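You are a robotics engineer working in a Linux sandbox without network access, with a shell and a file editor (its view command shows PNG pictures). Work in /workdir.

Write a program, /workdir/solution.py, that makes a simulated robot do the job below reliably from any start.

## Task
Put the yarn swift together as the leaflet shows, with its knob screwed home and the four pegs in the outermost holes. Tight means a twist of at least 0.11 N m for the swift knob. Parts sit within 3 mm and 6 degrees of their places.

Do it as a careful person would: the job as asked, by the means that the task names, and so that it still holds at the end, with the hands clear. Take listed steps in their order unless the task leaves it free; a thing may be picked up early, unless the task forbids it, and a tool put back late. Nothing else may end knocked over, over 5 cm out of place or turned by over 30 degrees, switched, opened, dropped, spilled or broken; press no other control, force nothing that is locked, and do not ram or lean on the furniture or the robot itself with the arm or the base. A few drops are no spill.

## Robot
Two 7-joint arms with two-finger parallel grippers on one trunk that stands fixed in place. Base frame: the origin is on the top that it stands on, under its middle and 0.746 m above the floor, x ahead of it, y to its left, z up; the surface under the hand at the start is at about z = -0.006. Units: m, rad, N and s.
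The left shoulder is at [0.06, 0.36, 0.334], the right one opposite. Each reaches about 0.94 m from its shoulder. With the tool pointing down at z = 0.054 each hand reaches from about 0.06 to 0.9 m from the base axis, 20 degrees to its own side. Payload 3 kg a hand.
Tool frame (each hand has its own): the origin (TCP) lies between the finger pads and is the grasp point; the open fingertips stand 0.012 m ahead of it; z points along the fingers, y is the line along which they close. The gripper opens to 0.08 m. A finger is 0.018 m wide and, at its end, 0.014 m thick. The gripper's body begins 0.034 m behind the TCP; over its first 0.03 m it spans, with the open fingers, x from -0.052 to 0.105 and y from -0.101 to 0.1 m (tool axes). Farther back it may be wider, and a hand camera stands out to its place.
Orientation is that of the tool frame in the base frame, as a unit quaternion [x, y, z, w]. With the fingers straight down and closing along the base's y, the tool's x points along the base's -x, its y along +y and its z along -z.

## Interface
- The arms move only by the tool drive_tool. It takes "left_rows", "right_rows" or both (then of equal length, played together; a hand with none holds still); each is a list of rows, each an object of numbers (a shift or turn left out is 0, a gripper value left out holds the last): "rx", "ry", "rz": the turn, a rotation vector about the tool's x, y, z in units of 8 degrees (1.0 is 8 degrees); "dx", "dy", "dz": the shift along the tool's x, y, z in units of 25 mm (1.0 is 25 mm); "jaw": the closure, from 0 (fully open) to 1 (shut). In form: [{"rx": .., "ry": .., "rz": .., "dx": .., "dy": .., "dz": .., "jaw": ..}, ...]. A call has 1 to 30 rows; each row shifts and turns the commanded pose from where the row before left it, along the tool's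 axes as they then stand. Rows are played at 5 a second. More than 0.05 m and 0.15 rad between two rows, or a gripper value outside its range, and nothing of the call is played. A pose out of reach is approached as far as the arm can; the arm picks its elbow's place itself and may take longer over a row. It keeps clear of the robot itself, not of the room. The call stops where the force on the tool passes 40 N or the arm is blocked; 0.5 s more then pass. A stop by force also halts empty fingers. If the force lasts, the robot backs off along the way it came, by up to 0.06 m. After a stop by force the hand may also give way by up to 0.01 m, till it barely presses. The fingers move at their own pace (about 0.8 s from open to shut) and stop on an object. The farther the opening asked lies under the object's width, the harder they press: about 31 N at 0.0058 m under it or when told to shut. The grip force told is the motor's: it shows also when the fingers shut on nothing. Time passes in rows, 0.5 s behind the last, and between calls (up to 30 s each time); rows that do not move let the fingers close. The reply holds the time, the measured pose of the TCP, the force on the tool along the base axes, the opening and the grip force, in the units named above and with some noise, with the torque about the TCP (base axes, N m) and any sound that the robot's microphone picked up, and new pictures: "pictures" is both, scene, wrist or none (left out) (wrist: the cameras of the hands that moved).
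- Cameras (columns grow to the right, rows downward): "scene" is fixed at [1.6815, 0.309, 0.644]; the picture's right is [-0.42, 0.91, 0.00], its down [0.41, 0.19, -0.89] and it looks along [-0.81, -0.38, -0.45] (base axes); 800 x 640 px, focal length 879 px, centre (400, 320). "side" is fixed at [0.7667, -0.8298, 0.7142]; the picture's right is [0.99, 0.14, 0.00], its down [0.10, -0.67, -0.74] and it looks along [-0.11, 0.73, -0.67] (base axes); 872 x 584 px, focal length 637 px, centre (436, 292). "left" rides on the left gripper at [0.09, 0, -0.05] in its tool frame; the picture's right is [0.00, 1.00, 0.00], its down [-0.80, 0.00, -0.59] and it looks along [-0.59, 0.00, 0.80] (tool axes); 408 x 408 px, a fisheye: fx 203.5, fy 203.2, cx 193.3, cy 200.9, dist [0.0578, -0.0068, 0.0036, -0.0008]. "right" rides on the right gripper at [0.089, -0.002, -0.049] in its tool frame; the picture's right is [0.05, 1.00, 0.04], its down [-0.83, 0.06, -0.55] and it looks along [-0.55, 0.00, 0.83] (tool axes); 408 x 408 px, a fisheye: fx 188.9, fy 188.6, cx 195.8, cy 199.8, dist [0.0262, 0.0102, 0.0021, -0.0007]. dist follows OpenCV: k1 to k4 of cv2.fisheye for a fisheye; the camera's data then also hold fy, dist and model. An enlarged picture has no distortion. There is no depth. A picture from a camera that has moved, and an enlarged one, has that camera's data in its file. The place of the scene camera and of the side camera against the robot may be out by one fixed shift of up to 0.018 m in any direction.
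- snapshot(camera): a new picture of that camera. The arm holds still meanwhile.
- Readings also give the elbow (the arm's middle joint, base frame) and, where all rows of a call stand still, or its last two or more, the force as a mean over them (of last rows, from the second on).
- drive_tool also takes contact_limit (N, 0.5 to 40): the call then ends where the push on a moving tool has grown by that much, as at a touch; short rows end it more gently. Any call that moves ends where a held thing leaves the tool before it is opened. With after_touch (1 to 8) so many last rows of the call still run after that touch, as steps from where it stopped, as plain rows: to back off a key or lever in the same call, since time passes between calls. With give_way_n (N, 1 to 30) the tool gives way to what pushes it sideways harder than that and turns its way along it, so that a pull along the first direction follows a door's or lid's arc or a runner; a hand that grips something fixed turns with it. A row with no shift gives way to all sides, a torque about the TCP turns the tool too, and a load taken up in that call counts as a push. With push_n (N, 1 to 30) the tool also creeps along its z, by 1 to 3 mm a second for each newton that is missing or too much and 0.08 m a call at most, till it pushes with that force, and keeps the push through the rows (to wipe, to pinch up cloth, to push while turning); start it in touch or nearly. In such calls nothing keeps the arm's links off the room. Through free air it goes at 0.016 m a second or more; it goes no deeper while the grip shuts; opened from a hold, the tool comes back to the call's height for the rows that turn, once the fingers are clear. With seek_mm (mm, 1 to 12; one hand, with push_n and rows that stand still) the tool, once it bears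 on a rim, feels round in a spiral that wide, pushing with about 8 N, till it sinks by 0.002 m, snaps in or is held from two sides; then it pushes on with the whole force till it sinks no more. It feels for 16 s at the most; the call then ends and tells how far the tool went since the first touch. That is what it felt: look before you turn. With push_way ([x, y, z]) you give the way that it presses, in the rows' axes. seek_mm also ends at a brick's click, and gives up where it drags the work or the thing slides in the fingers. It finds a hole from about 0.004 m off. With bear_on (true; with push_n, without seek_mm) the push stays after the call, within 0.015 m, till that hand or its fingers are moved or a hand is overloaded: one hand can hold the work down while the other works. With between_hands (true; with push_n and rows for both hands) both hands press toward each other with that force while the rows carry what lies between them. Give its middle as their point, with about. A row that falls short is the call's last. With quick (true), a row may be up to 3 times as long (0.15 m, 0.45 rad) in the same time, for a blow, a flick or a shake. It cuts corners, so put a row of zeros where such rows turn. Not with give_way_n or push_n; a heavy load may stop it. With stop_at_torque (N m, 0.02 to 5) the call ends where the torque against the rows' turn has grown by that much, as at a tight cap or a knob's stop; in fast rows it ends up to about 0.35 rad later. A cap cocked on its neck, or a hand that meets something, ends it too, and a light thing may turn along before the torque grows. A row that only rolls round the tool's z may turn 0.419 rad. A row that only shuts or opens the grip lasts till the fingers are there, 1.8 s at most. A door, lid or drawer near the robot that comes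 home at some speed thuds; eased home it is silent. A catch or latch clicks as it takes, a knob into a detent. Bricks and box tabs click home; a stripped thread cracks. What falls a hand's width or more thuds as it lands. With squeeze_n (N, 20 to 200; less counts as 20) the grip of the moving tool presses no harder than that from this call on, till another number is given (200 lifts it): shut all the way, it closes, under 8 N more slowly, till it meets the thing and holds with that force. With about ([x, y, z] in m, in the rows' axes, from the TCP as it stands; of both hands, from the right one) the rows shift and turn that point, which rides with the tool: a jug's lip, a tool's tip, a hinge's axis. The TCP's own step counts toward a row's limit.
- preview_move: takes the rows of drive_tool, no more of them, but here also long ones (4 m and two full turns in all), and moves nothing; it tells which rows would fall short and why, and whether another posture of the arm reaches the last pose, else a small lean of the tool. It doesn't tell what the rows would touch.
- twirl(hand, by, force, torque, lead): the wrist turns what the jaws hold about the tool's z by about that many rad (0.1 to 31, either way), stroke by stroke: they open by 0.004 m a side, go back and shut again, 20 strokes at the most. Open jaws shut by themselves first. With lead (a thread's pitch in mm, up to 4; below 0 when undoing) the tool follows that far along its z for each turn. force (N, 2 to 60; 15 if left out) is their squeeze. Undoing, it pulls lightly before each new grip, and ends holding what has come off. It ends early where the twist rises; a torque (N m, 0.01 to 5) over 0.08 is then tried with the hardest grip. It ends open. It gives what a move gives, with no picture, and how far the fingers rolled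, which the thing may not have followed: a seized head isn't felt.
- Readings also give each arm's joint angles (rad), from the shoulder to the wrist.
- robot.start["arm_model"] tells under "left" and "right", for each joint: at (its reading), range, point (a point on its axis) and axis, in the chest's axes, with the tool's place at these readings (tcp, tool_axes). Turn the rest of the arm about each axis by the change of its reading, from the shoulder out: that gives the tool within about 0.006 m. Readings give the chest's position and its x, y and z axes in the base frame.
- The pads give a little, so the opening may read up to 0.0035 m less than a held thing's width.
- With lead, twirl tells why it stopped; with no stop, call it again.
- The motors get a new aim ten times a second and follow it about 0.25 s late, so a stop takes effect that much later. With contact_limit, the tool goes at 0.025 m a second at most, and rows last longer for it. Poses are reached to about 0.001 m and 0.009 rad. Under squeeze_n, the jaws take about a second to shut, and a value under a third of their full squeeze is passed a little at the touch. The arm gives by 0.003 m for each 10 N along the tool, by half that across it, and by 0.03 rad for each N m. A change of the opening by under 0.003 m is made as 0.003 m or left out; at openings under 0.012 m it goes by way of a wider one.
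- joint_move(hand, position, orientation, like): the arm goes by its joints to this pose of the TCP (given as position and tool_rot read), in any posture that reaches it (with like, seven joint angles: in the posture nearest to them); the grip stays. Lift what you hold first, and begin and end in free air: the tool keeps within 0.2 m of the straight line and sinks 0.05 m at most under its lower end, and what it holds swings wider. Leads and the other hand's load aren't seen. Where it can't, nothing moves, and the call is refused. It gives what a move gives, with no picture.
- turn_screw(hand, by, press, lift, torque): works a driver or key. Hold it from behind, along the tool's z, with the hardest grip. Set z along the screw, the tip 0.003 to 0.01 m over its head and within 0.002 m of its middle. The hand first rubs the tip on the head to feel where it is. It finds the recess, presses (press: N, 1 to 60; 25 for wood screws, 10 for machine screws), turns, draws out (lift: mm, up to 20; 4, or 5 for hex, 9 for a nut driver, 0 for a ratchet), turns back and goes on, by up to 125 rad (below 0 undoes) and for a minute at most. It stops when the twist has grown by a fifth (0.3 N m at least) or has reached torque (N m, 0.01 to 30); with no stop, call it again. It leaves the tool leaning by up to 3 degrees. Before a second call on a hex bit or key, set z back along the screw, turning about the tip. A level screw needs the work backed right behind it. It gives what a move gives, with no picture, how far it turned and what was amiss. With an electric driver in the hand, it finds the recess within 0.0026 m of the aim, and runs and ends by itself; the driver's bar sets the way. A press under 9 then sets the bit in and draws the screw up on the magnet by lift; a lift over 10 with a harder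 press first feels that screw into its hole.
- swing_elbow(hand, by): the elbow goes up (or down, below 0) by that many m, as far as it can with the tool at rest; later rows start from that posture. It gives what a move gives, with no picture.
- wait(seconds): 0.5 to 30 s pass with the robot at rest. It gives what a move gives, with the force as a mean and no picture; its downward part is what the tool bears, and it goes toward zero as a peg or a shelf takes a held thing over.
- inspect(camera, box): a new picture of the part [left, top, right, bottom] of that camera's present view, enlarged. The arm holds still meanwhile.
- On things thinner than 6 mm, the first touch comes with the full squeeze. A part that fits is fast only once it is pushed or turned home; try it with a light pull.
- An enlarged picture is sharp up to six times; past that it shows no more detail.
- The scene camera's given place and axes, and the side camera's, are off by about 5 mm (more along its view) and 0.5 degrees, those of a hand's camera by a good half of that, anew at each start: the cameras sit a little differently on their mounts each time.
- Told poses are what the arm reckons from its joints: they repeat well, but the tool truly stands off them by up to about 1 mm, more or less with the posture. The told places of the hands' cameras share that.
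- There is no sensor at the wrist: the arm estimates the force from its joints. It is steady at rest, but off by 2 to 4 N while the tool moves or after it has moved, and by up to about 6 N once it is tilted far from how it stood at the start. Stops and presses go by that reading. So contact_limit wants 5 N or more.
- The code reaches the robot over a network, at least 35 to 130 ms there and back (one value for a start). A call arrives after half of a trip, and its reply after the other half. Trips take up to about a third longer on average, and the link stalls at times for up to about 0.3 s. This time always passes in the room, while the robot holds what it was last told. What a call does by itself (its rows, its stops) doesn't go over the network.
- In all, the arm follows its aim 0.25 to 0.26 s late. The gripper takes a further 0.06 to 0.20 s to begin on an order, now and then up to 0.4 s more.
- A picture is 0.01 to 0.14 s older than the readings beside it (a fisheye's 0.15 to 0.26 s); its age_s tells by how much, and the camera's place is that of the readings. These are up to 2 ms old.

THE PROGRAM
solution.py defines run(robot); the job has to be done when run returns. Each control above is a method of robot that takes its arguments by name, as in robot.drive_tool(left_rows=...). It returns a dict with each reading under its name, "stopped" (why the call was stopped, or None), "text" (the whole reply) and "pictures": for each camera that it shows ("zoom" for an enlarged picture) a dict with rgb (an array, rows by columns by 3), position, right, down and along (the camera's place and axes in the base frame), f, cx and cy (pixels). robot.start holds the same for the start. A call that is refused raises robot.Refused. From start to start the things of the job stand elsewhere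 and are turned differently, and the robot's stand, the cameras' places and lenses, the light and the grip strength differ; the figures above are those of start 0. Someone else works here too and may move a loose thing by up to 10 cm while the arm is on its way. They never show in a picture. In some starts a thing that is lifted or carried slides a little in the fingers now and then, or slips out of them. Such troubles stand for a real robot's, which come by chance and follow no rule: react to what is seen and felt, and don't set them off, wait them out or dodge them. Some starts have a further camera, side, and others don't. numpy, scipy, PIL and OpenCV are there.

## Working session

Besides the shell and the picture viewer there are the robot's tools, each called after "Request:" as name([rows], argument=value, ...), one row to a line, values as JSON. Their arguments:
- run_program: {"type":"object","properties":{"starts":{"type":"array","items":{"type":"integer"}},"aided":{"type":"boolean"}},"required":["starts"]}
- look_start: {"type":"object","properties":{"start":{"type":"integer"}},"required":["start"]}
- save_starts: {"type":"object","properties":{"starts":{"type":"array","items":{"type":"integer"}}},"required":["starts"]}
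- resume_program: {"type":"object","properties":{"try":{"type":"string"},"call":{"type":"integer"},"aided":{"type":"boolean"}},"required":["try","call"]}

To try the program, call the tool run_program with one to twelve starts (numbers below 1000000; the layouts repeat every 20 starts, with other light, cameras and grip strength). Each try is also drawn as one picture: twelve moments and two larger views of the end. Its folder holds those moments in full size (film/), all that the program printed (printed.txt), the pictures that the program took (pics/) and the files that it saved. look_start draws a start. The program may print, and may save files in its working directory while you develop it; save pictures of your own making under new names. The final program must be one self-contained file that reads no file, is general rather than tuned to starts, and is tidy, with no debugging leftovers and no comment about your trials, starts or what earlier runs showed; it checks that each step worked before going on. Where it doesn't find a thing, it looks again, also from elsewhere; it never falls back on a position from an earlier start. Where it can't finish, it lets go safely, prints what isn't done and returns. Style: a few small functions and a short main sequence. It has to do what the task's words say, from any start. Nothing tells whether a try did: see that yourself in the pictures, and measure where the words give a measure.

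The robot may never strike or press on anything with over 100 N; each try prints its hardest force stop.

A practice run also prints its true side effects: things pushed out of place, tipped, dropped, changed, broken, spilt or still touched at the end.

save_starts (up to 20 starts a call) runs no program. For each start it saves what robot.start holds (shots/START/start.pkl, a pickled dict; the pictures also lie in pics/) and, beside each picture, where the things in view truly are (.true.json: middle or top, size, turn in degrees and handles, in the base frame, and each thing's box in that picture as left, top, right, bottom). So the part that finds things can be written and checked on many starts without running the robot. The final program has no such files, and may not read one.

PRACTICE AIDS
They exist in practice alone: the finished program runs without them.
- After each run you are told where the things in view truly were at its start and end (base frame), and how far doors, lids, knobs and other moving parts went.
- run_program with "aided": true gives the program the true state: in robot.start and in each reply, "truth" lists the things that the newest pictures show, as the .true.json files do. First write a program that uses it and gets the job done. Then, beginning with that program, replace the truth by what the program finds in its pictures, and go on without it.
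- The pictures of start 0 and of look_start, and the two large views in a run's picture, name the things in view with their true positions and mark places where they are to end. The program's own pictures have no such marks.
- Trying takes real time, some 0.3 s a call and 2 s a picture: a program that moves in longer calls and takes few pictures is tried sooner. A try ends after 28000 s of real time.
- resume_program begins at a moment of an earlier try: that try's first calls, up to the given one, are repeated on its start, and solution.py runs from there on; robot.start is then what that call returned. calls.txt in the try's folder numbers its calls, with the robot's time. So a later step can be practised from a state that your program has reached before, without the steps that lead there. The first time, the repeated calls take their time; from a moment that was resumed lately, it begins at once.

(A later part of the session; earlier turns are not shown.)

```bash
cd /workdir && ls && wc -l src/*.py && cat src/10_geometry.py src/20_parts.py
```

```text
base0.py
big.py
build.py
cal3.pkl
dev_dims.py
e1.py
e2.py
e3.py
e4.py
e5.py
e6.py
ed.py
g.sh
geom_old.py
kin0.py
layouts.pkl
lib.py
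mont.py
o1.txt
o2.txt
par.sh
pics
pv.py
runs
shots
solution.py
src
src_025
src_027
start0
t1.py
t10.py
t11.py
t12.py
t13.py
t14.py
t15.py
t16.py
t17.py
t18.py
t19.py
t2.py
t20.py
t21.py
t3.py
t4.py
t5.py
t6.py
t7.py
t8.py
t9.py
tail_dev.py
tail_land.py
tail_log.py
tail_mech.py
tail_survey.py
tail_x.py
truth.py
v
  232 src/10_geometry.py
  105 src/20_parts.py
  163 src/30_vision.py
  197 src/40_hand.py
  157 src/50_bench.py
  129 src/60_search.py
  185 src/65_look.py
  210 src/70_plan.py
  281 src/80_moves.py
  177 src/90_job.py
 1836 total
"""Assemble the yarn swift: feet, spacer, arms, ring, knob and four pegs.

Every part is found by fitting its edges to pictures of the hand cameras, is measured
again in the fingers, is lowered into place by touch and is then checked by sight.
"""
import itertools
from collections import namedtuple
from contextlib import suppress

import cv2
import numpy as np
from numpy.linalg import inv, norm
from scipy import fft, ndimage
from scipy.spatial import KDTree
from scipy.spatial.transform import Rotation

MM = 0.001
DEG = np.pi / 180
X, Y, Z = np.eye(3)
RANDOM = np.random.default_rng(0)


# ---------------------------------------------------------------- poses (4 x 4 matrices)

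def shift(vector):
    pose = np.eye(4)
    pose[:3, 3] = vector
    return pose


def turn(rotvec):
    pose = np.eye(4)
    pose[:3, :3] = cv2.Rodrigues(np.asarray(rotvec, float))[0]
    return pose


def turn_about(point, rotvec):
    return shift(point) @ turn(rotvec) @ shift(-np.asarray(point))


def above(pose, height):
    return shift(height * Z) @ pose


def distance(pose, other):
    return norm(pose[:3, 3] - other[:3, 3])


def is_like(pose, other):
    """Whether two poses are about the same, apart from their height."""
    return norm((pose - other)[:2, 3]) < 0.03 and norm((pose - other)[:3, :3]) < 0.5


def rotvec_of(pose):
    return Rotation.from_matrix(pose[:3, :3]).as_rotvec()


def apply(pose, points):
    return np.asarray(points) @ pose[:3, :3].T + pose[:3, 3]


def unit(vectors):
    return vectors / (norm(vectors, axis=-1, keepdims=True) + 1e-12)


def swing(start, end):
    """The shortest rotation vector that takes one direction to another."""
    axis = np.cross(start, end)
    return unit(axis) * np.arctan2(norm(axis), np.dot(start, end))


def heading(vector):
    return np.arctan2(vector[1], vector[0])


def wrap(angle, period=2 * np.pi):
    return (angle + period / 2) % period - period / 2


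# ---------------------------------------------------------------- shapes

def edge_rows(points, tangents, faces_a, faces_b, sharp):
    """Edge samples: point, tangent, the normals of both faces and whether it is a crease."""
    columns = [np.broadcast_to(c, points.shape) for c in (points, tangents, faces_a, faces_b)]
    return np.column_stack(columns + [np.full(len(points), sharp)])


def line_edges(start, end, facing, count):
    points = np.linspace(start, end, count)
    return edge_rows(points, unit(points[1] - points[0]), facing, facing, True)


def box_edges(low, high):
    corners, axes = np.array([low, high], float), np.eye(3)
    for along, i, j in itertools.product(range(3), (0, 1), (0, 1)):
        a, b = (along + 1) % 3, (along + 2) % 3
        length = high[along] - low[along]
        count = int(1.7 * np.sqrt(length)) + 1
        steps = low[along] + length * (np.arange(count) + 0.5) / count
        points = np.outer(steps, axes[along]) + corners[i, a] * axes[a] + corners[j, b] * axes[b]
        yield edge_rows(points, axes[along], (2 * i - 1) * axes[a], (2 * j - 1) * axes[b], True)


def spokes(count, phase=0.0):
    angles = 2 * np.pi * (np.arange(count) + phase) / count
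    return np.outer(np.cos(angles), X) + np.outer(np.sin(angles), Y)


def hole_edges(x, z, radius, facing):
    out = spokes(20)
    return edge_rows(x * X + z * Z + radius * out, np.cross(Z, out), facing * Z, facing * Z, True)


def turned_edges(profile, sides, crease):
    """Edges of a body turned about z; the profile lists (radius, height) from below."""
    corner, facet = spokes(sides, -0.5), spokes(sides)
    flat = np.cos(np.pi / sides)
    below = np.broadcast_to(-Z, facet.shape)
    for (r, z), (r_next, z_next) in zip(profile, [*profile[1:], (0, profile[-1][1])]):
        above = unit((z_next - z) * facet + (r - r_next) * flat * Z)
        rim, rim_next = r * corner + z * Z, r_next * corner + z_next * Z
        sharp = above[0] @ below[0] < np.cos(crease)
        for share in (np.arange(48 // sides) + 0.5) / (48 // sides):
            points = rim + share * (np.roll(rim, -1, 0) - rim)
            yield edge_rows(points, np.cross(Z, facet), below, above, sharp)
        count = int(np.ceil(2.3 * np.sqrt(z_next - z)))
        for share in (np.arange(count) + 0.5) / max(count, 1):
            points = rim + share * (rim_next - rim)
            yield edge_rows(points, unit(rim_next - rim), np.roll(above, 1, 0), above, False)
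        below = above


def box_distance(points, boxes):
    """Distance from each point to the nearest of the boxes."""
    beyond = np.maximum(boxes[:, None, 0] - points, points - boxes[:, None, 1]).clip(0)
    return np.sqrt(np.einsum("bpk,bpk->bp", beyond, beyond).min(0, initial=np.inf))


def box_lattice(low, high, spacing):
    """Points all through a box, at most that far apart."""
    steps = [np.linspace(a, b, int((b - a) / spacing) + 2) for a, b in zip(low, high)]
    return np.stack(np.meshgrid(*steps), -1).reshape(-1, 3)


class Solid:
    """Boxes (low and high corner) and a turned profile, in mm."""

    def __init__(self, boxes=(), profile=()):
        self.boxes, self.profile = np.reshape(boxes, (-1, 2, 3)), np.reshape(profile, (-1, 2))

    def hides(self, points, eye, margin):
        """Whether the solid, grown by the margin, lies between each point and the eye."""
        rays = unit(eye - points) + 1e-9
        hidden = np.zeros(len(points), bool)

        def crossing(low, high):
            a, b = (low - margin - points) / rays, (high + margin - points) / rays
            return (np.minimum(a, b).max(1).clip(0),
                    np.minimum(np.maximum(a, b).min(1), norm(eye - points, axis=1)))

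        for box in self.boxes:
            hidden |= np.less(*crossing(*box))
        if len(self.profile):
            radii, heights = self.profile.T
            side = radii.max() * (X + Y)
            near, far = crossing(heights[0] * Z - side, heights[-1] * Z + side)
            met = near < far
            depths = np.linspace(near[met], far[met], 24)[..., None]
            x, y, z = np.moveaxis(points[met] + depths * rays[met], -1, 0)
            hidden[met] |= (np.hypot(x, y) < np.interp(z, heights, radii) + margin).any(0)
        return hidden


class Shape(Solid):
    """A solid with the edges that it shows, the mouths of its holes among them."""

    def __init__(self, boxes=(), profile=(), holes=(), lines=(), sides=48, crease=40 * DEG):
        super().__init__(boxes, [(r * np.cos(np.pi / sides), z) for r, z in profile])
        rows = [edge for box in boxes for edge in box_edges(*box)] + list(lines)
        rows += turned_edges(profile, sides, crease) if profile else []
        rows = np.vstack(rows)
        for side in (0.2, -0.2):
            beside = rows[:, :3] + side * (rows[:, 6:9] - rows[:, 9:12])
            rows = rows[box_distance(beside, self.boxes) > 0]
        rows = np.vstack([rows] + [hole_edges(*hole) for hole in holes])
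        self.points, self.tangents, self.faces_a, self.faces_b = np.hsplit(rows[:, :12], 4)
        self.sharp = rows[:, 12] > 0
        self.bounds = np.array([self.points.min(0), self.points.max(0)])
        self.size = norm(self.bounds[1] - self.bounds[0])
        thinned = self.points[np.unique(self.points // 5, axis=0, return_index=True)[1]]
        self.cloud = np.vstack([thinned] + [box_lattice(*box, self.size / 28) for box in boxes])


class Part:
    """A thing of some kind and size at a pose in the base frame."""

    def __init__(self, kind, pose, scale=1.0):
        self.kind, self.shape, self.pose, self.scale = kind, kind.shape, pose, scale

    def at(self, pose):
        return Part(self.kind, pose, self.scale)

    def point(self, local):
        return apply(self.pose, np.asarray(local) * self.scale * MM)

    def local(self, points):
        return (points - self.pose[:3, 3]) @ self.axes / (self.scale * MM)

    @property
    def axes(self):
        return self.pose[:3, :3]

    @property
    def centre(self):
        return self.point(self.shape.bounds.mean(0))

    @property
    def cloud(self):
        return self.point(self.shape.cloud)

    def hides(self, points, eye, margin):
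        return self.shape.hides(self.local(points), self.local(eye), margin)

    def outline(self, eye, others=()):
        """Indices of the edge samples that show as lines when seen from the eye."""
        shape = self.shape
        rays = unit(self.local(eye) - shape.points)
        a, b = (rays * shape.faces_a).sum(1), (rays * shape.faces_b).sum(1)
        seen = np.flatnonzero(np.where(shape.sharp, np.maximum(a, b) > 0.1, a * b < 0))
        for part, margin in [(self, -0.15)] + [(other, 0.3) for other in others]:
            seen = seen[~part.hides(self.point(shape.points[seen]), eye, margin)]
        return seen


# ---------------------------------------------------------------- the kit (mm at full size)

# period: the turn about z that leaves it alike (0: round); marks: (x, z, radius) of the
# spots that are enlarged to measure it; width and grips: the width between the fingers and
# the (x, z, cost) of grasp points; seat: its height in the swift; ledges: the heights above its
# seat at which it meets the spindle, a lap or a hole.
Kind = namedtuple("Kind", "name shape period marks width grips seat ledges",
                  defaults=(2 * np.pi, (), 0, (), 0, ()))
USUAL_SIZE = 0.965
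BEVEL = 0.08
SPINDLE_TOP = 101.4
THREAD_END = 89.5
KNOB_HOME = 91.5
OUTER_HOLE = 150


def lapped_bar(length, width, height, notch_up):
    """The three boxes of a bar with a half lap in its middle."""
    end, side, top, lap = length / 2 - BEVEL, width / 2 - BEVEL, height - BEVEL, width / 2 + 0.65
    low, high = (0, height / 2 - 0.25) if notch_up else (height / 2 + 0.25, top)
    return [((-end, -side, 0), (-lap, side, top)), ((lap, -side, 0), (end, side, top)),
            ((-lap, -side, low), (lap, side, high))]


def bar_grips(places, height):
    return [(side * x, height + 3 * high, (x / 80) ** 2 + 1.5 * high)
            for x in places for side in (-1, 1) for high in (0, 1)]


def spindle_ledges(underside):
    """How far above its seat a hole with its mouth at that height meets the thread's two ends."""
    return [SPINDLE_TOP - underside, THREAD_END - underside]


def swift_arm(name, notch_up):
    holes = [(x, z, 4.8, facing) for x in (-OUTER_HOLE, -110, 110, OUTER_HOLE)
             for z, facing in ((18, 1), (0, -1))]
    holes += [(0, 8.8, 4.8, 1), (0, 0, 4.8, -1)] if notch_up else [(0, 18, 4.8, 1), (0, 9.2, 4.8, -1)]
    return Kind(name, Shape(lapped_bar(330, 30, 18, notch_up), holes=holes), np.pi,
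                [(0, 12, 36), (-125, 12, 48), (125, 12, 48)], 30, bar_grips((32, 50, 70, 90, 130), 15.5),
                64, spindle_ledges(64) if notch_up else spindle_ledges(73) + [9])


FOOT = Kind("spindle foot",
            Shape(lapped_bar(220, 36, 24, True), [(4, 12), (4, SPINDLE_TOP - 1.8), (3, SPINDLE_TOP)]),
            np.pi, [(0, 96, 16), (0, 20, 100)])
CROSS = Kind("cross foot",
             Shape(lapped_bar(220, 36, 24, False), holes=[(0, 24, 4.75, 1), (0, 12.2, 4.75, -1)]),
             np.pi, [(0, 18, 38), (-95, 18, 38), (95, 18, 38)], 36,
             bar_grips((30, 64, 70, 85), 19), 0, spindle_ledges(12) + [24, 12])
SPACER = Kind("spacer",
              Shape(profile=[(20, 0), (20, 10), (15, 14), (15, 26), (20, 30), (20, 40)],
                    holes=[(0, 40, 4.5, 1), (0, 0, 4.5, -1)]),
              0, [(0, 22, 32)], 40, [(0, 43, 0), (0, 35, 1)], 24, spindle_ledges(24))
LOWER_ARM = swift_arm("lower arm", True)
UPPER_ARM = swift_arm("upper arm", False)
RING = Kind("ring", Shape(profile=[(16, 0), (16, 8)], holes=[(0, 8, 4.5, 1), (0, 0, 4.5, -1)]),
            0, [(0, 4, 24)], 32, [(0, 14.5, 0), (0, 16, 1.5)], 82, spindle_ledges(82))
KNOB = Kind("knob",
            Shape(profile=[(12, 0), (12, 4), (17, 7), (17, 16), (16, 20), (3, 22.5)],
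                  holes=[(0, 0, 4.2, -1)], sides=12, crease=12 * DEG),
            30 * DEG, [(0, 12, 27)], 33, [(0, 18, 0), (0, 21, 1.5)], SPINDLE_TOP - 1.7)
PEG = Kind("peg",
           Shape(profile=[(3, 0), (4.4, 2.4), (4.4, 16), (8, 16), (8, 20), (7, 24), (7, 82),
                          (9, 87), (9, 93), (5, 98)]),
           0, [(0, 52, 56), (0, 14, 22)], 14, [(0, 71, 0), (0, 60, 0.5), (0, 76, 0.7), (0, 35, 3)],
           66, [16])
RACK = Kind("peg rack", Shape([((-92.5, -15, 0), (92.5, 15, 18))]), np.pi)
BOARD = Kind("board", Shape([((-400, -160, -8), (400, 160, 0))]))
LEAFLET = Kind("leaflet", Shape([((-210, 0, 3), (210, 3, 302))]))
LEAFLET_LEAN = 30 * DEG
RACK_ON_BOARD = np.array([267.5, 115, 0])
STACK = (FOOT, CROSS, SPACER, LOWER_ARM, UPPER_ARM, RING, KNOB)
ARMS = (LOWER_ARM, UPPER_ARM)
BARS = (FOOT, CROSS, *ARMS)


# ---------------------------------------------------------------- the hand (mm, tool frame)

FINGER_CORNER = np.array([9, 0, 12]) * MM
CAMERA_BOXES = [((25, -25, -95), (120, 25, -36)), ((30, -12, -115), (90, 12, -62))]


def hand_boxes(gap):
    """The hand without its camera, with the fingers that far apart."""
    y = gap / MM / 2
    finger = np.array([((-9, y, -7), (9, y + 14, 12)), ((-11, y + 4, -22), (11, y + 21, -7)),
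                       ((-11, y + 10, -36), (11, y + 27, -22))])
    body = [((-25, -101, -60), (25, 101, -35)), ((-32, -104, -115), (32, 104, -60)),
            ((-52, -18, -88), (-25, 18, -42)), ((-70, -50, -150), (50, 85, -115)),
            ((-50, -50, -290), (50, 50, -150))]
    return np.concatenate([finger, np.sort(finger * [1, -1, 1], axis=1), body])


def pad_edges():
    """The edges of the black pads of the open fingers, as their camera sees them."""
    near_top, near_end, far_top = np.array([(9, 49.4, -5.2), (9, 49.4, 10.05), (-8.6, 48, -5.2)])
    lines = [(near_top, near_end)] + [(c, c - 7 * Y) for c in (near_top, near_end, far_top)]
    for (start, end), mirror in itertools.product(lines, ([1, 1, 1], [1, -1, 1])):
        yield line_edges(start * mirror, end * mirror, X, 14)[2:-2]


PADS = Kind("finger pads", Shape(lines=pad_edges()))
```

```bash
cd /workdir && cat src/30_vision.py src/40_hand.py
```

```text
# ---------------------------------------------------------------- pictures and edge fitting

def camera_pose(picture):
    pose = shift(picture["position"])
    axes = np.column_stack([picture["right"], picture["down"], picture["along"]])
    pose[:3, :3] = Rotation.from_matrix(axes).as_matrix()
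    return pose


def project(picture, camera, points):
    """Pixels of points in a picture taken from that pose, and which of them lie in it."""
    x, y, z = np.moveaxis((points - camera[:3, 3]) @ camera[:3, :3], -1, 0)
    if picture.get("model") == "fisheye":
        radius = np.hypot(x, y) + 1e-9
        angle = np.arctan2(radius, z)
        gain = angle * np.polyval([*picture["dist"][::-1], 1], angle ** 2) / radius
        ahead = angle < 0.98
    else:
        gain, ahead = 1 / np.maximum(z, 1e-3), z > 0.01
    u = picture["f"] * gain * x + picture["cx"]
    v = picture.get("fy", picture["f"]) * gain * y + picture["cy"]
    rows, columns = picture["rgb"].shape[:2]
    inside = ahead & (u > 3) & (u < columns - 4) & (v > 3) & (v < rows - 4)
    return np.stack([u, v], -1), inside


class View:
    """A picture, the tool pose and camera mount that it was taken with, and what hid the view."""

    def __init__(self, picture, tool, mount, blockers=()):
        self.picture, self.tool, self.mount, self.blockers = picture, tool, mount, list(blockers)
        self.camera = tool @ mount
        self.image = cv2.GaussianBlur(picture["rgb"].astype(np.float32), (0, 0), 0.7)

    def colours(self, grid, camera=None):
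        """The colours at a two-dimensional array of points, and which are in the picture."""
        pixels, inside = project(self.picture, self.camera if camera is None else camera, grid)
        return cv2.remap(self.image, pixels.astype(np.float32), None, cv2.INTER_LINEAR,
                         borderMode=cv2.BORDER_REPLICATE), inside


Edges = namedtuple("Edges", "points across pixel offsets strengths")
Fit = namedtuple("Fit", "part support correction")


def find_edges(part, view, camera, others, span):
    """Search the picture across each visible edge sample; offsets are in m at the part."""
    eye = camera[:3, 3]
    seen = part.outline(eye, [*others, *view.blockers])
    seen = seen[project(view.picture, camera, part.point(part.shape.points[seen]))[1]]
    if len(seen) < 6:
        return None
    points = part.point(part.shape.points[seen])
    rays = unit(points - eye)
    across = unit(np.cross(rays, part.shape.tangents[seen] @ part.axes.T))
    ends = project(view.picture, camera, np.stack([points, points + MM * across]))[0]
    pixel = MM / norm(ends[1] - ends[0], axis=1, keepdims=True)
    step = np.maximum(span / 20, 0.6 * pixel)
    offsets = step * np.arange(-22, 23)
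    line = points[:, None] + offsets[..., None] * across[:, None]
    aside = (np.cross(across, rays) * np.maximum(2 * pixel, step))[:, None]
    left, middle, right = (view.colours(line + side * aside, camera)[0] for side in (-1, 0, 1))
    colour = (left + middle + right) / 3
    change = norm(colour[:, 2:] - colour[:, :-2], axis=2)
    before, here, after = change[:, :-2], change[:, 1:-1], change[:, 2:]
    peak = (here > before) & (here >= after)
    between = peak * 0.5 * (before - after) / np.minimum(before + after - 2 * here, -1e-6)
    slant = norm(left - right, axis=2)[:, 2:-2]
    contrast = (here - 0.5 * slant).clip(0) / (norm(colour[:, 2:-2], axis=2) + 40)
    strengths = peak * contrast ** 2 / (contrast ** 2 + 0.03 ** 2)
    best = np.argsort(-strengths, axis=1)[:, :5]
    return Edges(points, across, pixel, np.take_along_axis(offsets[:, 2:-2] + between * step, best, 1),
                 np.take_along_axis(strengths, best, 1))


def best_of_scatter(score, spread, rounds=5, count=200):
    """Maximise a score of many trials at once by sampling ever closer round the best."""
    best = np.zeros(len(spread))
    for _ in range(rounds):
        trials = np.vstack([best, best + spread * RANDOM.normal(size=(count, len(spread)))])
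        elite = trials[np.argsort(-score(trials))[:count // 12]]
        best, spread = elite[0], 0.8 * elite.std(0)
    return best


def rough_step(slopes, edges, spread, width):
    """The change of pose that lays most edge samples on edges, by a wide search."""
    def score(trials):
        moves = (slopes @ trials.T).astype(np.float32)
        miss = (edges.offsets.T[..., None].astype(np.float32) - moves) / np.float32(width)
        return (edges.strengths.T[..., None].astype(np.float32) / (1 + miss * miss)).max(0).sum(0)

    return best_of_scatter(score, spread)


def fine_step(slopes, edges, state, slack, step, span):
    """Weighted least squares onto the nearest edges, held back by the slack."""
    for share in (0.3, 0.25, 0.2, 0.15, 0.15):
        width = np.maximum(share * span, edges.pixel)
        miss = (edges.offsets - (slopes @ step)[:, None]) / width
        pulls = edges.strengths * np.exp(-0.5 * miss ** 2)
        total = pulls.sum(1) + 1e-9
        weights = 0.2 * total / (total + 0.3) / width[:, 0] ** 2
        step = np.linalg.solve((slopes.T * weights) @ slopes + np.diag(slack ** -2),
                               slopes.T @ (weights * (pulls * edges.offsets).sum(1) / total)
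                               - state / slack ** 2)
    return step


def fit(part, views, others=(), shifts=4 * MM, turns=6 * DEG, stretch=0.0, mount=(0, 0)):
    """Fit a part's edges to pictures; its support is the share of them that were found.

    The part may shift, turn and stretch, and the camera's mount shift and turn, by about the
    amounts given. Each posture of the arm is allowed a small error of its own.
    """
    views = [view for view in views if project(view.picture, view.camera, part.cloud)[1].any()]
    if not views:
        return Fit(part, 0.0, np.eye(4))
    postures = np.unique([next(i for i, other in enumerate(views)
                               if abs(other.tool - view.tool).max() < 0.004) for view in views],
                         return_inverse=True)[1]
    slack = 1e-9 + np.r_[shifts * np.ones(3), turns * np.array([1, 1, part.kind.period > 0]), stretch,
                         np.repeat(mount, 3), np.full(3 * postures.max() + 3, 0.3 * MM * (postures.max() > 0))]
    state, span = np.zeros(len(slack)), 2.5 * max(np.max(shifts), mount[0])
    while True:
        pose = shift(state[:3]) @ turn_about(part.centre, part.axes @ state[3:6]) @ part.pose
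        moved = Part(part.kind, pose, part.scale * (1 + state[6]))
        correction = shift(state[7:10]) @ turn(state[10:13])
        slopes, found = [], []
        for view, posture in zip(views, postures):
            camera = shift(state[13:].reshape(-1, 3)[posture]) @ view.tool @ correction @ view.mount
            edges = find_edges(moved, view, camera, others, span)
            if edges:
                found.append(edges)
                slopes.append(edge_slopes(moved, view, edges, np.eye(postures.max() + 1)[posture]))
        if not found:
            return Fit(part, 0.0, np.eye(4))
        slopes, edges = np.vstack(slopes), Edges(*map(np.vstack, zip(*found)))
        if span < max(0.5 * MM, 2 * np.median(edges.pixel)):
            met = (abs(edges.offsets) < 0.9 * edges.pixel + 0.15 * MM) & (edges.strengths > 0.2)
            return Fit(moved, met.any(1).sum() / (len(met) + 5), correction)
        step = np.zeros(len(slack))
        if span > 3 * MM:
            spread = np.minimum(slack, 0.25 * span / (slopes.std(0) + 1e-9))
            some = slice(None, None, len(slopes) // 250 + 1)
            step = rough_step(slopes[some], Edges(*(e[some] for e in edges)), spread, span / 6)
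        state = state + fine_step(slopes, edges, state, slack, step, span)
        span *= 0.6


def best_fit(fits):
    return max(fits, key=lambda found: found.support)


def edge_slopes(part, view, edges, posture):
    """How far each edge sample moves across itself for a change of each unknown of a fit."""
    points, across, axes = edges.points, edges.across, view.tool[:3, :3]
    return np.column_stack([across, np.cross(points - part.centre, across) @ part.axes,
                            ((points - part.pose[:3, 3]) * across).sum(1), -across @ axes,
                            -np.cross(points - view.tool[:3, 3], across) @ axes,
                            -np.kron(posture, across)])


# ---------------------------------------------------------------- the arms

class Trouble(Exception):
    """A step did not go as planned."""


POINT_DOWN = turn(np.pi * Y)
OPEN = 0.08
ROW_KEYS = ("dx", "dy", "dz", "rx", "ry", "rz")


class Kinematics:
    """One arm's joints, from the model that the robot tells."""

    def __init__(self, model, chest):
        self.zero, self.limits = np.array(model["at"]), np.array(model["range"])
        self.points, self.axes = np.add(model["point"], chest), unit(np.array(model["axis"]))
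        self.tool = shift(np.add(model["tcp"], chest))
        self.tool[:3, :3] = Rotation.from_matrix(np.transpose(model["tool_axes"])).as_matrix()
        self.parking = self.points[0] * [1, 1.5, 0] + [0.31, 0, 0.38]

    def forward(self, joints):
        """The tool's pose and every joint's point and axis."""
        pose, points, axes = np.eye(4), [], []
        for point, axis, angle in zip(self.points, self.axes, joints - self.zero):
            points.append(apply(pose, point))
            axes.append(pose[:3, :3] @ axis)
            pose = pose @ turn_about(point, axis * angle)
        return pose @ self.tool, np.array(points), np.array(axes)

    def skeleton(self, joints):
        """Points along the links, and along the motor that stands out to the left of the wrist."""
        _, points, axes = self.forward(joints)
        motor = points[5] + 0.065 * np.sign(self.axes[5, 1]) * axes[5]
        line = np.vstack([points[1:6], motor, points[3]])
        return np.linspace(line[:-1], line[1:], 10).reshape(-1, 3)

    def to_wrist(self, tool):
        return tool[:3, 3] - 0.207 * tool[:3, 2] - self.points[0]

    def may_reach(self, goal):
        to_other_hand = self.parking * [1, -1, 1] - goal[:3, 3]
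        return norm(self.to_wrist(goal)) < 0.81 and norm(to_other_hand[:2]) > 0.24

    def solve(self, goal):
        """Joint angles with the elbow up and well inside all limits, or None."""
        if not self.may_reach(goal):
            return None
        joints = np.array([heading(self.to_wrist(goal)) * self.axes[0, 2], 0.4, 0, 1.8, 0, 0.95, 0])
        twist = rotvec_of(inv(self.forward(joints)[0]) @ goal)[2]
        joints[6] = twist * (self.axes[6] @ self.tool[:3, 2])
        for _ in range(14):
            pose, points, axes = self.forward(joints)
            miss = np.r_[goal[:3, 3] - pose[:3, 3], rotvec_of(goal @ inv(pose))]
            if norm(miss) < 1e-4:
                middle = self.limits[6].mean()
                joints[6] = middle + wrap(joints[6] - middle)
                return joints if self.room(joints) > 0 else None
            slopes = np.c_[np.cross(axes, pose[:3, 3] - points), axes].T
            slopes[:, 2] = 0
            step = slopes.T @ np.linalg.solve(slopes @ slopes.T + 1e-5 * np.eye(6), miss)
            joints = joints + step * min(1, 0.5 / abs(step).max())
        return None

    def room(self, joints):
        """How far the arm is from a joint limit, a straight elbow or a straight wrist."""
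        to_limit = np.minimum(joints - self.limits[:, 0], self.limits[:, 1] - joints).min()
        return min(to_limit - 0.04, joints[3] - 0.62, joints[5] - 0.1)


class Hand:
    """One arm with its gripper and camera."""

    def __init__(self, robot, side):
        self.robot, self.side, self.reply = robot, side, robot.start
        self.arm = Kinematics(robot.start["arm_model"][side], robot.start["chest position"])
        self.shoulder = self.arm.points[0]
        self.lens = robot.start["pictures"][side]
        self.mount = inv(self.tool) @ camera_pose(self.lens)
        self.told_mount = self.mount
        self.aim = self.tool
        self.load = self.grip = self.source = None
        self.mishaps = []

    def reading(self, name):
        return np.array(self.reply[f"{self.side}_{name}"])

    @property
    def tool(self):
        pose = shift(self.reading("position"))
        pose[:3, :3] = Rotation.from_quat(self.reading("tool_rot")).as_matrix()
        return pose

    @property
    def gap(self):
        return float(self.reading("finger_gap"))

    def play(self, rows, **options):
        self.reply = self.robot.drive_tool(**{self.side + "_rows": rows}, **options)
        if self.reply["stopped"]:
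            self.aim = self.tool
        return not self.reply["stopped"]

    def follow(self, poses, **options):
        """Go through poses, one to a row; False if the tool did not get to the last."""
        rows = []
        for pose in poses:
            way = inv(self.aim) @ pose
            step, twist = (way[:3, 3] / MM).round(1), (rotvec_of(way) / DEG).round(1)
            rows.append(dict(zip(ROW_KEYS, np.r_[step / 25, twist / 8].tolist())))
            self.aim = self.aim @ shift(step * MM) @ turn(twist * DEG)
        played = all(self.play(rows[i:i + 30], **options) for i in range(0, len(rows), 30))
        if played and distance(self.tool, self.aim) < 6 * MM:
            return True
        self.aim = self.tool
        return False

    def drive(self, goal, speed=0.12, wiggle=0.0, **options):
        """Go straight to a pose, wiggling sideways by about that much on the way."""
        way, twist = goal[:3, 3] - self.aim[:3, 3], rotvec_of(inv(self.aim) @ goal)
        count = int(max(norm(way) * 5 / speed, norm(twist) / 0.1)) + 1
        sideways = RANDOM.uniform(-wiggle, wiggle, (count - 1, 3)) * [1, 1, 0]
        poses = [shift(way * row / count + aside) @ self.aim @ turn(twist * row / count)
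                 for row, aside in enumerate(sideways, 1)]
        return self.follow(poses + [goal], **options)

    def twirl(self, angle):
        """Run a knob down its thread with a light grip; True once it has met its seat."""
        reply = self.robot.twirl(hand=self.side, by=angle, lead=1.2, force=8, torque=0.06)
        self.reply = self.robot.swing_elbow(hand=self.side, by=0.3)
        self.aim = self.tool
        return bool(reply["stopped"])

    def jump(self, goal, splits=2):
        """Go to a pose by the joints, in halves if the swing is too wide for one move."""
        joints = self.arm.solve(goal)
        if joints is None:
            raise Trouble(f"the {self.side} hand does not reach there")
        try:
            self.reply = self.robot.joint_move(
                hand=self.side, position=goal[:3, 3].tolist(), like=joints.tolist(),
                orientation=Rotation.from_matrix(goal[:3, :3]).as_quat().tolist())
        except self.robot.Refused as refusal:
            if not splits:
                raise Trouble(f"a move was refused ({refusal})") from None
            self.jump(self.arm.forward((self.reading("joint angles") + joints) / 2)[0], splits - 1)
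            return self.jump(goal, splits - 1)
        self.aim = self.tool if self.reply["stopped"] else goal
        if self.reply["stopped"]:
            raise Trouble(f"a move was stopped: {self.reply['stopped']}")

    def set_gap(self, gap):
        self.play([{"jaw": float(np.clip(1 - gap / OPEN, 0, 1))}])

    def rest(self):
        """Stand still for long enough that the next picture shows the arm at rest."""
        self.reply = self.robot.wait(seconds=0.5)
        if self.load:
            self.load.pose = self.tool @ inv(self.grip)

    def sees(self, point):
        return bool(project(self.lens, self.tool @ self.mount, point)[1])

    def look(self, point=None, radius=None):
        """A picture enlarged round a point, or the whole picture."""
        if point is None:
            picture = self.robot.snapshot(camera=self.side)["pictures"][self.side]
        else:
            camera = self.tool @ self.mount
            size = self.lens["rgb"].shape[0]
            middle = project(self.lens, camera, point)[0].clip(10, size - 10)
            half = max(size / 12, self.lens["f"] * np.arctan2(radius, norm(point - camera[:3, 3])))
            box = np.r_[middle - half, middle + half].clip(0, size)
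            picture = self.robot.inspect(camera=self.side, box=box.tolist())["pictures"]["zoom"]
        tool = camera_pose(picture) @ inv(self.told_mount)
        blockers = [Part(Kind("hand", Solid(hand_boxes(self.gap))), tool)]
        return View(picture, tool, self.mount, blockers)

    def look_at(self, part, margin=0.0):
        """Enlarged pictures of the nearest two of a part's marks that are in view."""
        marks = [(part.point([x, 0, z]), radius * MM + margin) for x, z, radius in part.kind.marks]
        marks.sort(key=lambda mark: (not self.sees(mark[0]), norm(mark[0] - self.tool[:3, 3])))
        return [self.look(*mark) for mark in marks[:2]]

    def calibrate_on_pads(self):
        """Correct the camera's told place by where it sees the open fingers."""
        views = [self.look(apply(self.tool, side * 0.046 * Y), 0.026) for side in (-1, 1)]
        fits = []
        for offset in itertools.product((-4 * MM, 0, 4 * MM), repeat=3):
            mount = shift(offset) @ self.told_mount
            found = fit(Part(PADS, views[0].tool), [View(v.picture, v.tool, mount) for v in views],
                        shifts=0, turns=0, mount=(2.5 * MM, 0.1 * DEG))
            fits.append((found.support, found.correction @ mount))
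        support, self.mount = max(fits, key=lambda pair: pair[0])
        return support > 0.65
```

```bash
cd /workdir && cat src/50_bench.py src/60_search.py
```

```text
# ---------------------------------------------------------------- the bench and the ways over it

CORNERS = np.array(list(itertools.product((0, 1), repeat=3)))
LIFT = 0.11


class Obstacles:
    """Things that the hands and their loads have to keep clear of."""

    def __init__(self, board, things):
        self.board = board
        self.cloud = np.vstack([board.pose[:3, 3] - Z] + [thing.cloud for thing in things])
        self.tree = KDTree(self.cloud)

    def floor(self, points):
        """The height of the board or of the table under each point."""
        beside = (abs(self.board.local(points)[..., :2]) > BOARD.shape.bounds[1, :2] + 3).any(-1)
        return self.board.pose[2, 3] + beside * BOARD.shape.bounds[0, 2] * self.board.scale * MM

    def room(self, pose, boxes):
        """How far boxes (mm) at a pose are from all things; zero if they reach the floor."""
        corners = apply(pose, MM * (boxes[:, :1] + CORNERS * (boxes[:, 1:] - boxes[:, :1])))
        if (corners[..., 2] < self.floor(corners) + 0.8 * MM).any():
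            return 0.0
        points = apply(inv(pose), self.cloud) / MM
        near = ((points > boxes.min((0, 1)) - 60) & (points < boxes.max((0, 1)) + 60)).all(1)
        return box_distance(points[near], boxes).min(initial=60) * MM

    def hand_room(self, tool, gap):
        return self.room(tool, np.concatenate([hand_boxes(gap), CAMERA_BOXES]))

    def part_room(self, part):
        return self.room(part.pose, part.shape.bounds[None] * part.scale)

    def lift_rooms(self, part):
        return [self.part_room(part.at(above(part.pose, height))) for height in np.arange(0.003, LIFT, 0.024)]

    def covers(self, part):
        """Whether a part that lies free would strike something when it is lifted."""
        rooms = self.lift_rooms(part)
        return rooms[0] > 0 and min(rooms) < min(3 * MM, 0.7 * rooms[0])

    def laden_room(self, hand, tool):
        load = [self.part_room(hand.load.at(tool @ inv(hand.grip)))] if hand.load else []
        return min([self.hand_room(tool, hand.gap)] + load)

    def arm_room(self, arm, joints):
        return self.tree.query(arm.skeleton(joints))[0].min() - 0.055


class Bench:
    """Both hands, and what is known of the things in front of them."""

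    def __init__(self, robot):
        self.robot = robot
        self.hands = [Hand(robot, side) for side in ("right", "left")]
        self.board = Part(BOARD, np.eye(4))
        self.things, self.swift, self.tight = [], [], False

    @property
    def due(self):
        """The kind of part that is to be mounted next."""
        return (*STACK[len(self.swift):], PEG)[0]

    def others(self, *parts):
        return [thing for thing in self.things if thing not in parts]

    def mounted(self, *kinds):
        return [part for part in self.swift if part.kind in kinds]

    def loose(self, *kinds):
        return [part for part in self.others(*self.swift) if part.kind in kinds]

    def next_parts(self):
        """What is held, or else the loose parts of the kind that is due."""
        return [hand.load for hand in self.hands if hand.load] or self.loose(self.due)

    def obstacles(self, *ignored):
        return Obstacles(self.board, self.others(*ignored))

    def holder(self, part):
        return next((hand for hand in self.hands if hand.load is part), None)

    def forget(self, part):
        self.things = self.others(part)
        self.swift = [other for other in self.swift if other is not part]

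    def nearest_hand(self, point):
        return min(self.hands, key=lambda hand: norm(point - hand.shoulder))

    def travel(self, hand, goal):
        """Bring a hand and its load to a pose, after the other hand has made way."""
        for other in self.hands:
            if other is not hand:
                self.park(other)
        self.fly(hand, goal)

    def park(self, hand):
        if norm(hand.aim[:3, 3] - hand.arm.parking) > 0.02:
            self.fly(hand, shift(hand.arm.parking) @ POINT_DOWN)

    def fly(self, hand, goal):
        """Go to a pose by the lowest of several ways that is clear."""
        obstacles = self.obstacles(hand.load)
        for height in (0, 0.17, 0.22, 0.27, 0.33, 0.39, 0.45):
            stops = [raised(hand, pose, height) for pose in (hand.aim, goal) if pose[2, 3] < height - 0.02]
            if way_is_clear(hand, stops + [goal], obstacles):
                for stop in stops + [goal]:
                    hand.jump(stop)
                return
        raise Trouble(f"there is no clear way for the {hand.side} hand")


def raised(hand, pose, height):
    """The pose lifted to a height, and drawn in or turned until it is within reach."""
    pose = above(pose, height - pose[2, 3])
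    inward = unit((hand.shoulder - pose[:3, 3]) * [1, 1, 0])
    stops = (shift(inward * 0.02 * step) @ pose @ turn(spin * Z)
             for step in range(10) for spin in (0, 0.2, -0.2))
    return next((stop for stop in stops if hand.arm.solve(stop) is not None), pose)


def way_is_clear(hand, stops, obstacles):
    """Whether arm, hand and load keep their distance while the joints go through the stops."""
    def room(joints):
        return min(obstacles.laden_room(hand, hand.arm.forward(joints)[0]),
                   obstacles.arm_room(hand.arm, joints))

    postures = [hand.reading("joint angles")] + [hand.arm.solve(stop) for stop in stops]
    if any(joints is None for joints in postures):
        return False
    for start, end in zip(postures, postures[1:]):
        rooms = np.array([room(joints) for joints in
                          np.linspace(start, end, int(abs(end - start).max() / 0.05) + 4)])
        growth = 3 * MM * np.arange(len(rooms))
        needed = np.minimum(0.7 * rooms[0] + growth, 0.7 * rooms[-1] + growth[::-1])
        if (rooms < np.minimum(needed, 35 * MM)).any():
            return False
    return True


def go_to_view(bench, hand, point, height, spin=0.0):
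    """Bring a hand that high over a point, with its camera looking down at it on a slant."""
    facing = shift(point + height * Z) @ turn((heading(point - hand.shoulder) + spin) * Z)
    wanted = facing @ shift((0.07 - 0.4 * height) * X) @ POINT_DOWN
    outward = unit((point - hand.shoulder) * [1, 1, 0])
    obstacles = bench.obstacles(hand.load)
    for offset in sorted(np.arange(-0.3, 0.2, 0.02), key=abs):
        tool = shift(offset * outward) @ wanted
        if hand.arm.solve(tool) is not None and obstacles.laden_room(hand, tool) > 0.025:
            bench.travel(hand, tool)
            if not hand.load and hand.gap < 0.9 * OPEN:
                hand.set_gap(OPEN)
            return hand.rest()
    raise Trouble(f"the {hand.side} camera cannot get there")


# ---------------------------------------------------------------- searching

def level_grid(frame, half, cell):
    """Points in the xy plane of a frame, to the given distances from its origin."""
    grid = np.mgrid[-half[0]:half[0]:cell, -half[1]:half[1]:cell, 0:1]
    return apply(frame, np.moveaxis(grid, 0, -1)[:, :, 0])


def find_board(view, frame):
    """The green board, as far as its colour tells, in the plane of a frame."""
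    grid = level_grid(frame, (0.7, 0.7), 4 * MM)
    colours, inside = view.colours(grid)
    greenness = np.log(colours + 10) @ [-0.75, 1, -0.25]
    green = inside & (greenness > np.percentile(greenness[inside], [25, 96]).mean())
    green = ndimage.binary_opening(green, iterations=2)
    patches = ndimage.label(ndimage.binary_dilation(green, iterations=6))[0]
    points = grid[green & (patches == np.bincount(patches[green], minlength=1).argmax())]
    middle, (length, width), angle = cv2.minAreaRect(points[:, :2].astype(np.float32))
    yaw = wrap((angle + 90 * (length < width)) * DEG, np.pi)
    return Part(BOARD, shift([*middle, frame[2, 3]]) @ turn(yaw * Z), USUAL_SIZE)


def find_leaflet(board, views):
    """The leaflet: the best fit among the places round the board where a panel is paler
    than the table along its lower edge and its sides."""
    model = Part(LEAFLET, shift(-8 * MM * Z) @ turn(-LEAFLET_LEAN * X))
    paths = (np.array([(x, 0, 200), (x, 0, z), (0, 0, z), (-x, 0, z), (-x, 0, 200)])
             for x, z in ((192, 20), (228, -16)))
    rims = [model.point(np.vstack(np.linspace(path[:-1], path[1:], 6))) for path in paths]

    def paleness(places):
        axes = Rotation.from_rotvec(-places[:, 2:] * Z).as_matrix()
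        origins = (places * [1, 1, 0] + board.pose[:3, 3])[:, None]
        total = 0
        for view in views:
            (paper, seen), (table, also) = (view.colours(rim @ axes + origins) for rim in rims)
            bluer = np.log((paper + 10) / (table + 10)) @ [-1, 0, 1]
            total = total + (seen * also * bluer.clip(-0.1, 0.1)).sum(1)
        return total

    fits = []
    for sector in np.arange(0, 2 * np.pi, 0.5):
        out, bearing, yaw = np.mgrid[0.24:0.55:0.02, sector:sector + 0.5:0.06, -0.9:0.9:0.1].reshape(3, -1)
        places = np.c_[-out * np.sin(bearing), out * np.cos(bearing), bearing + yaw]
        x, y, yaw = places[paleness(places).argmax()]
        guess = model.at(shift(board.pose[:3, 3] + [x, y, 0]) @ turn(yaw * Z) @ model.pose)
        fits += [fit(guess, views, (), np.array([12, 12, 2]) * MM, np.array([0.5, 2, 3]) * DEG)
                 for _ in range(2)]
    return best_fit(fits)


def edge_field(views, grid):
    """The edges that the views agree on in a level grid, as strength * exp(2i * direction)."""
    field, count = np.zeros(grid.shape[:2], np.complex64), 0.3
    for view in views:
        colours, inside = view.colours(grid)
        levels = np.log(colours + 25)
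        tensor = ((cv2.Sobel(levels, -1, 1, 0) - 1j * cv2.Sobel(levels, -1, 0, 1)) ** 2).sum(-1)
        field, count = field + inside * tensor / (abs(tensor) + 0.15), count + inside
    field = field / count.astype(np.float32)
    return ndimage.gaussian_filter(field, 0.7) - ndimage.gaussian_filter(field, 6)


def likely_places(model, views, frame, half, count):
    """Where, turned about the vertical, a model's level edges best match those in the views.

    The model is posed relative to the frame; so many copies are given in the base frame.
    """
    seen = model.outline(100 * Z)
    points, tangents = model.point(model.shape.points[seen]), model.shape.tangents[seen] @ model.axes.T
    points, tangents = (values[abs(tangents[:, 2]) < 0.4] for values in (points, tangents))
    cell = max(1.8, model.shape.size / 110) * MM
    grid = level_grid(frame, half, cell)
    size = [fft.next_fast_len(n) for n in grid.shape[:2]]
    layer = np.round((points[:, 2] - np.median(points[:, 2])) / 0.025)
    layers = [layer == number for number in np.unique(layer)]
    spectra = [fft.fft2(edge_field(views, grid + np.median(points[among, 2]) * Z), size)
               for among in layers]
    upright = abs(model.pose[2, 2]) > 0.99
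    yaws = np.arange(0, model.kind.period + 1e-6 if upright else 2 * np.pi, 3 * cell / MM / model.shape.size)
    best, best_yaw = np.full(size, -np.inf), np.zeros(size)
    for yaw in yaws:
        spin, total = turn(yaw * Z), 0
        cells = np.round(apply(spin, points)[:, :2] / cell).astype(int) % size
        directions = (apply(spin, tangents) @ [1, 1j, 0]) ** 2
        for among, spectrum in zip(layers, spectra):
            template = np.zeros(size, np.complex64)
            template[tuple(cells[among].T)] = directions[among]
            total = total + spectrum * fft.fft2(template).conj()
        score = fft.ifft2(total).real
        best, best_yaw = np.maximum(best, score), np.where(score > best, yaw, best_yaw)
    peaks = np.argwhere(best == ndimage.maximum_filter(best, 9))
    peaks = peaks[np.argsort(-best[tuple(peaks.T)])[:count]]
    return [model.at(frame @ shift([*(peak * cell - half), 0]) @ turn(best_yaw[tuple(peak)] * Z) @ model.pose)
            for peak in peaks]


def resting(kind, roll, scale):
    """A part rolled onto one of its sides, lying at the origin."""
    part = Part(kind, turn(roll * X), scale)
    return part.at(shift(-np.r_[part.centre[:2], part.cloud[:, 2].min()]) @ part.pose)


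def coincide(first, second):
    """Whether much of either part lies within the bounds of the other."""
    def share(part, other):
        points, (low, high) = other.local(part.cloud), other.shape.bounds
        return ((points > low - 2) & (points < high + 2)).all(1).mean()

    return max(share(first, second), share(second, first)) > 0.4


def search(models, views, known, frame, half=(0.6, 0.34)):
    """Fits of models that rest somewhere in the plane of a frame and are no known thing;
    the best first, and one to a place."""
    def is_new(part, things):
        return not any(coincide(part, thing) for thing in things)

    fits = [fit(guess, views, known, turns=turns * DEG)
            for model in models
            for guess in likely_places(model, views, frame, half, 24 if model.kind is PEG else 8)
            if is_new(guess, known) for turns in (3, 10)]
    distinct = []
    for found in sorted(fits, key=lambda found: -found.support):
        if is_new(found.part, known + [other.part for other in distinct]):
            distinct.append(found)
    return distinct
```

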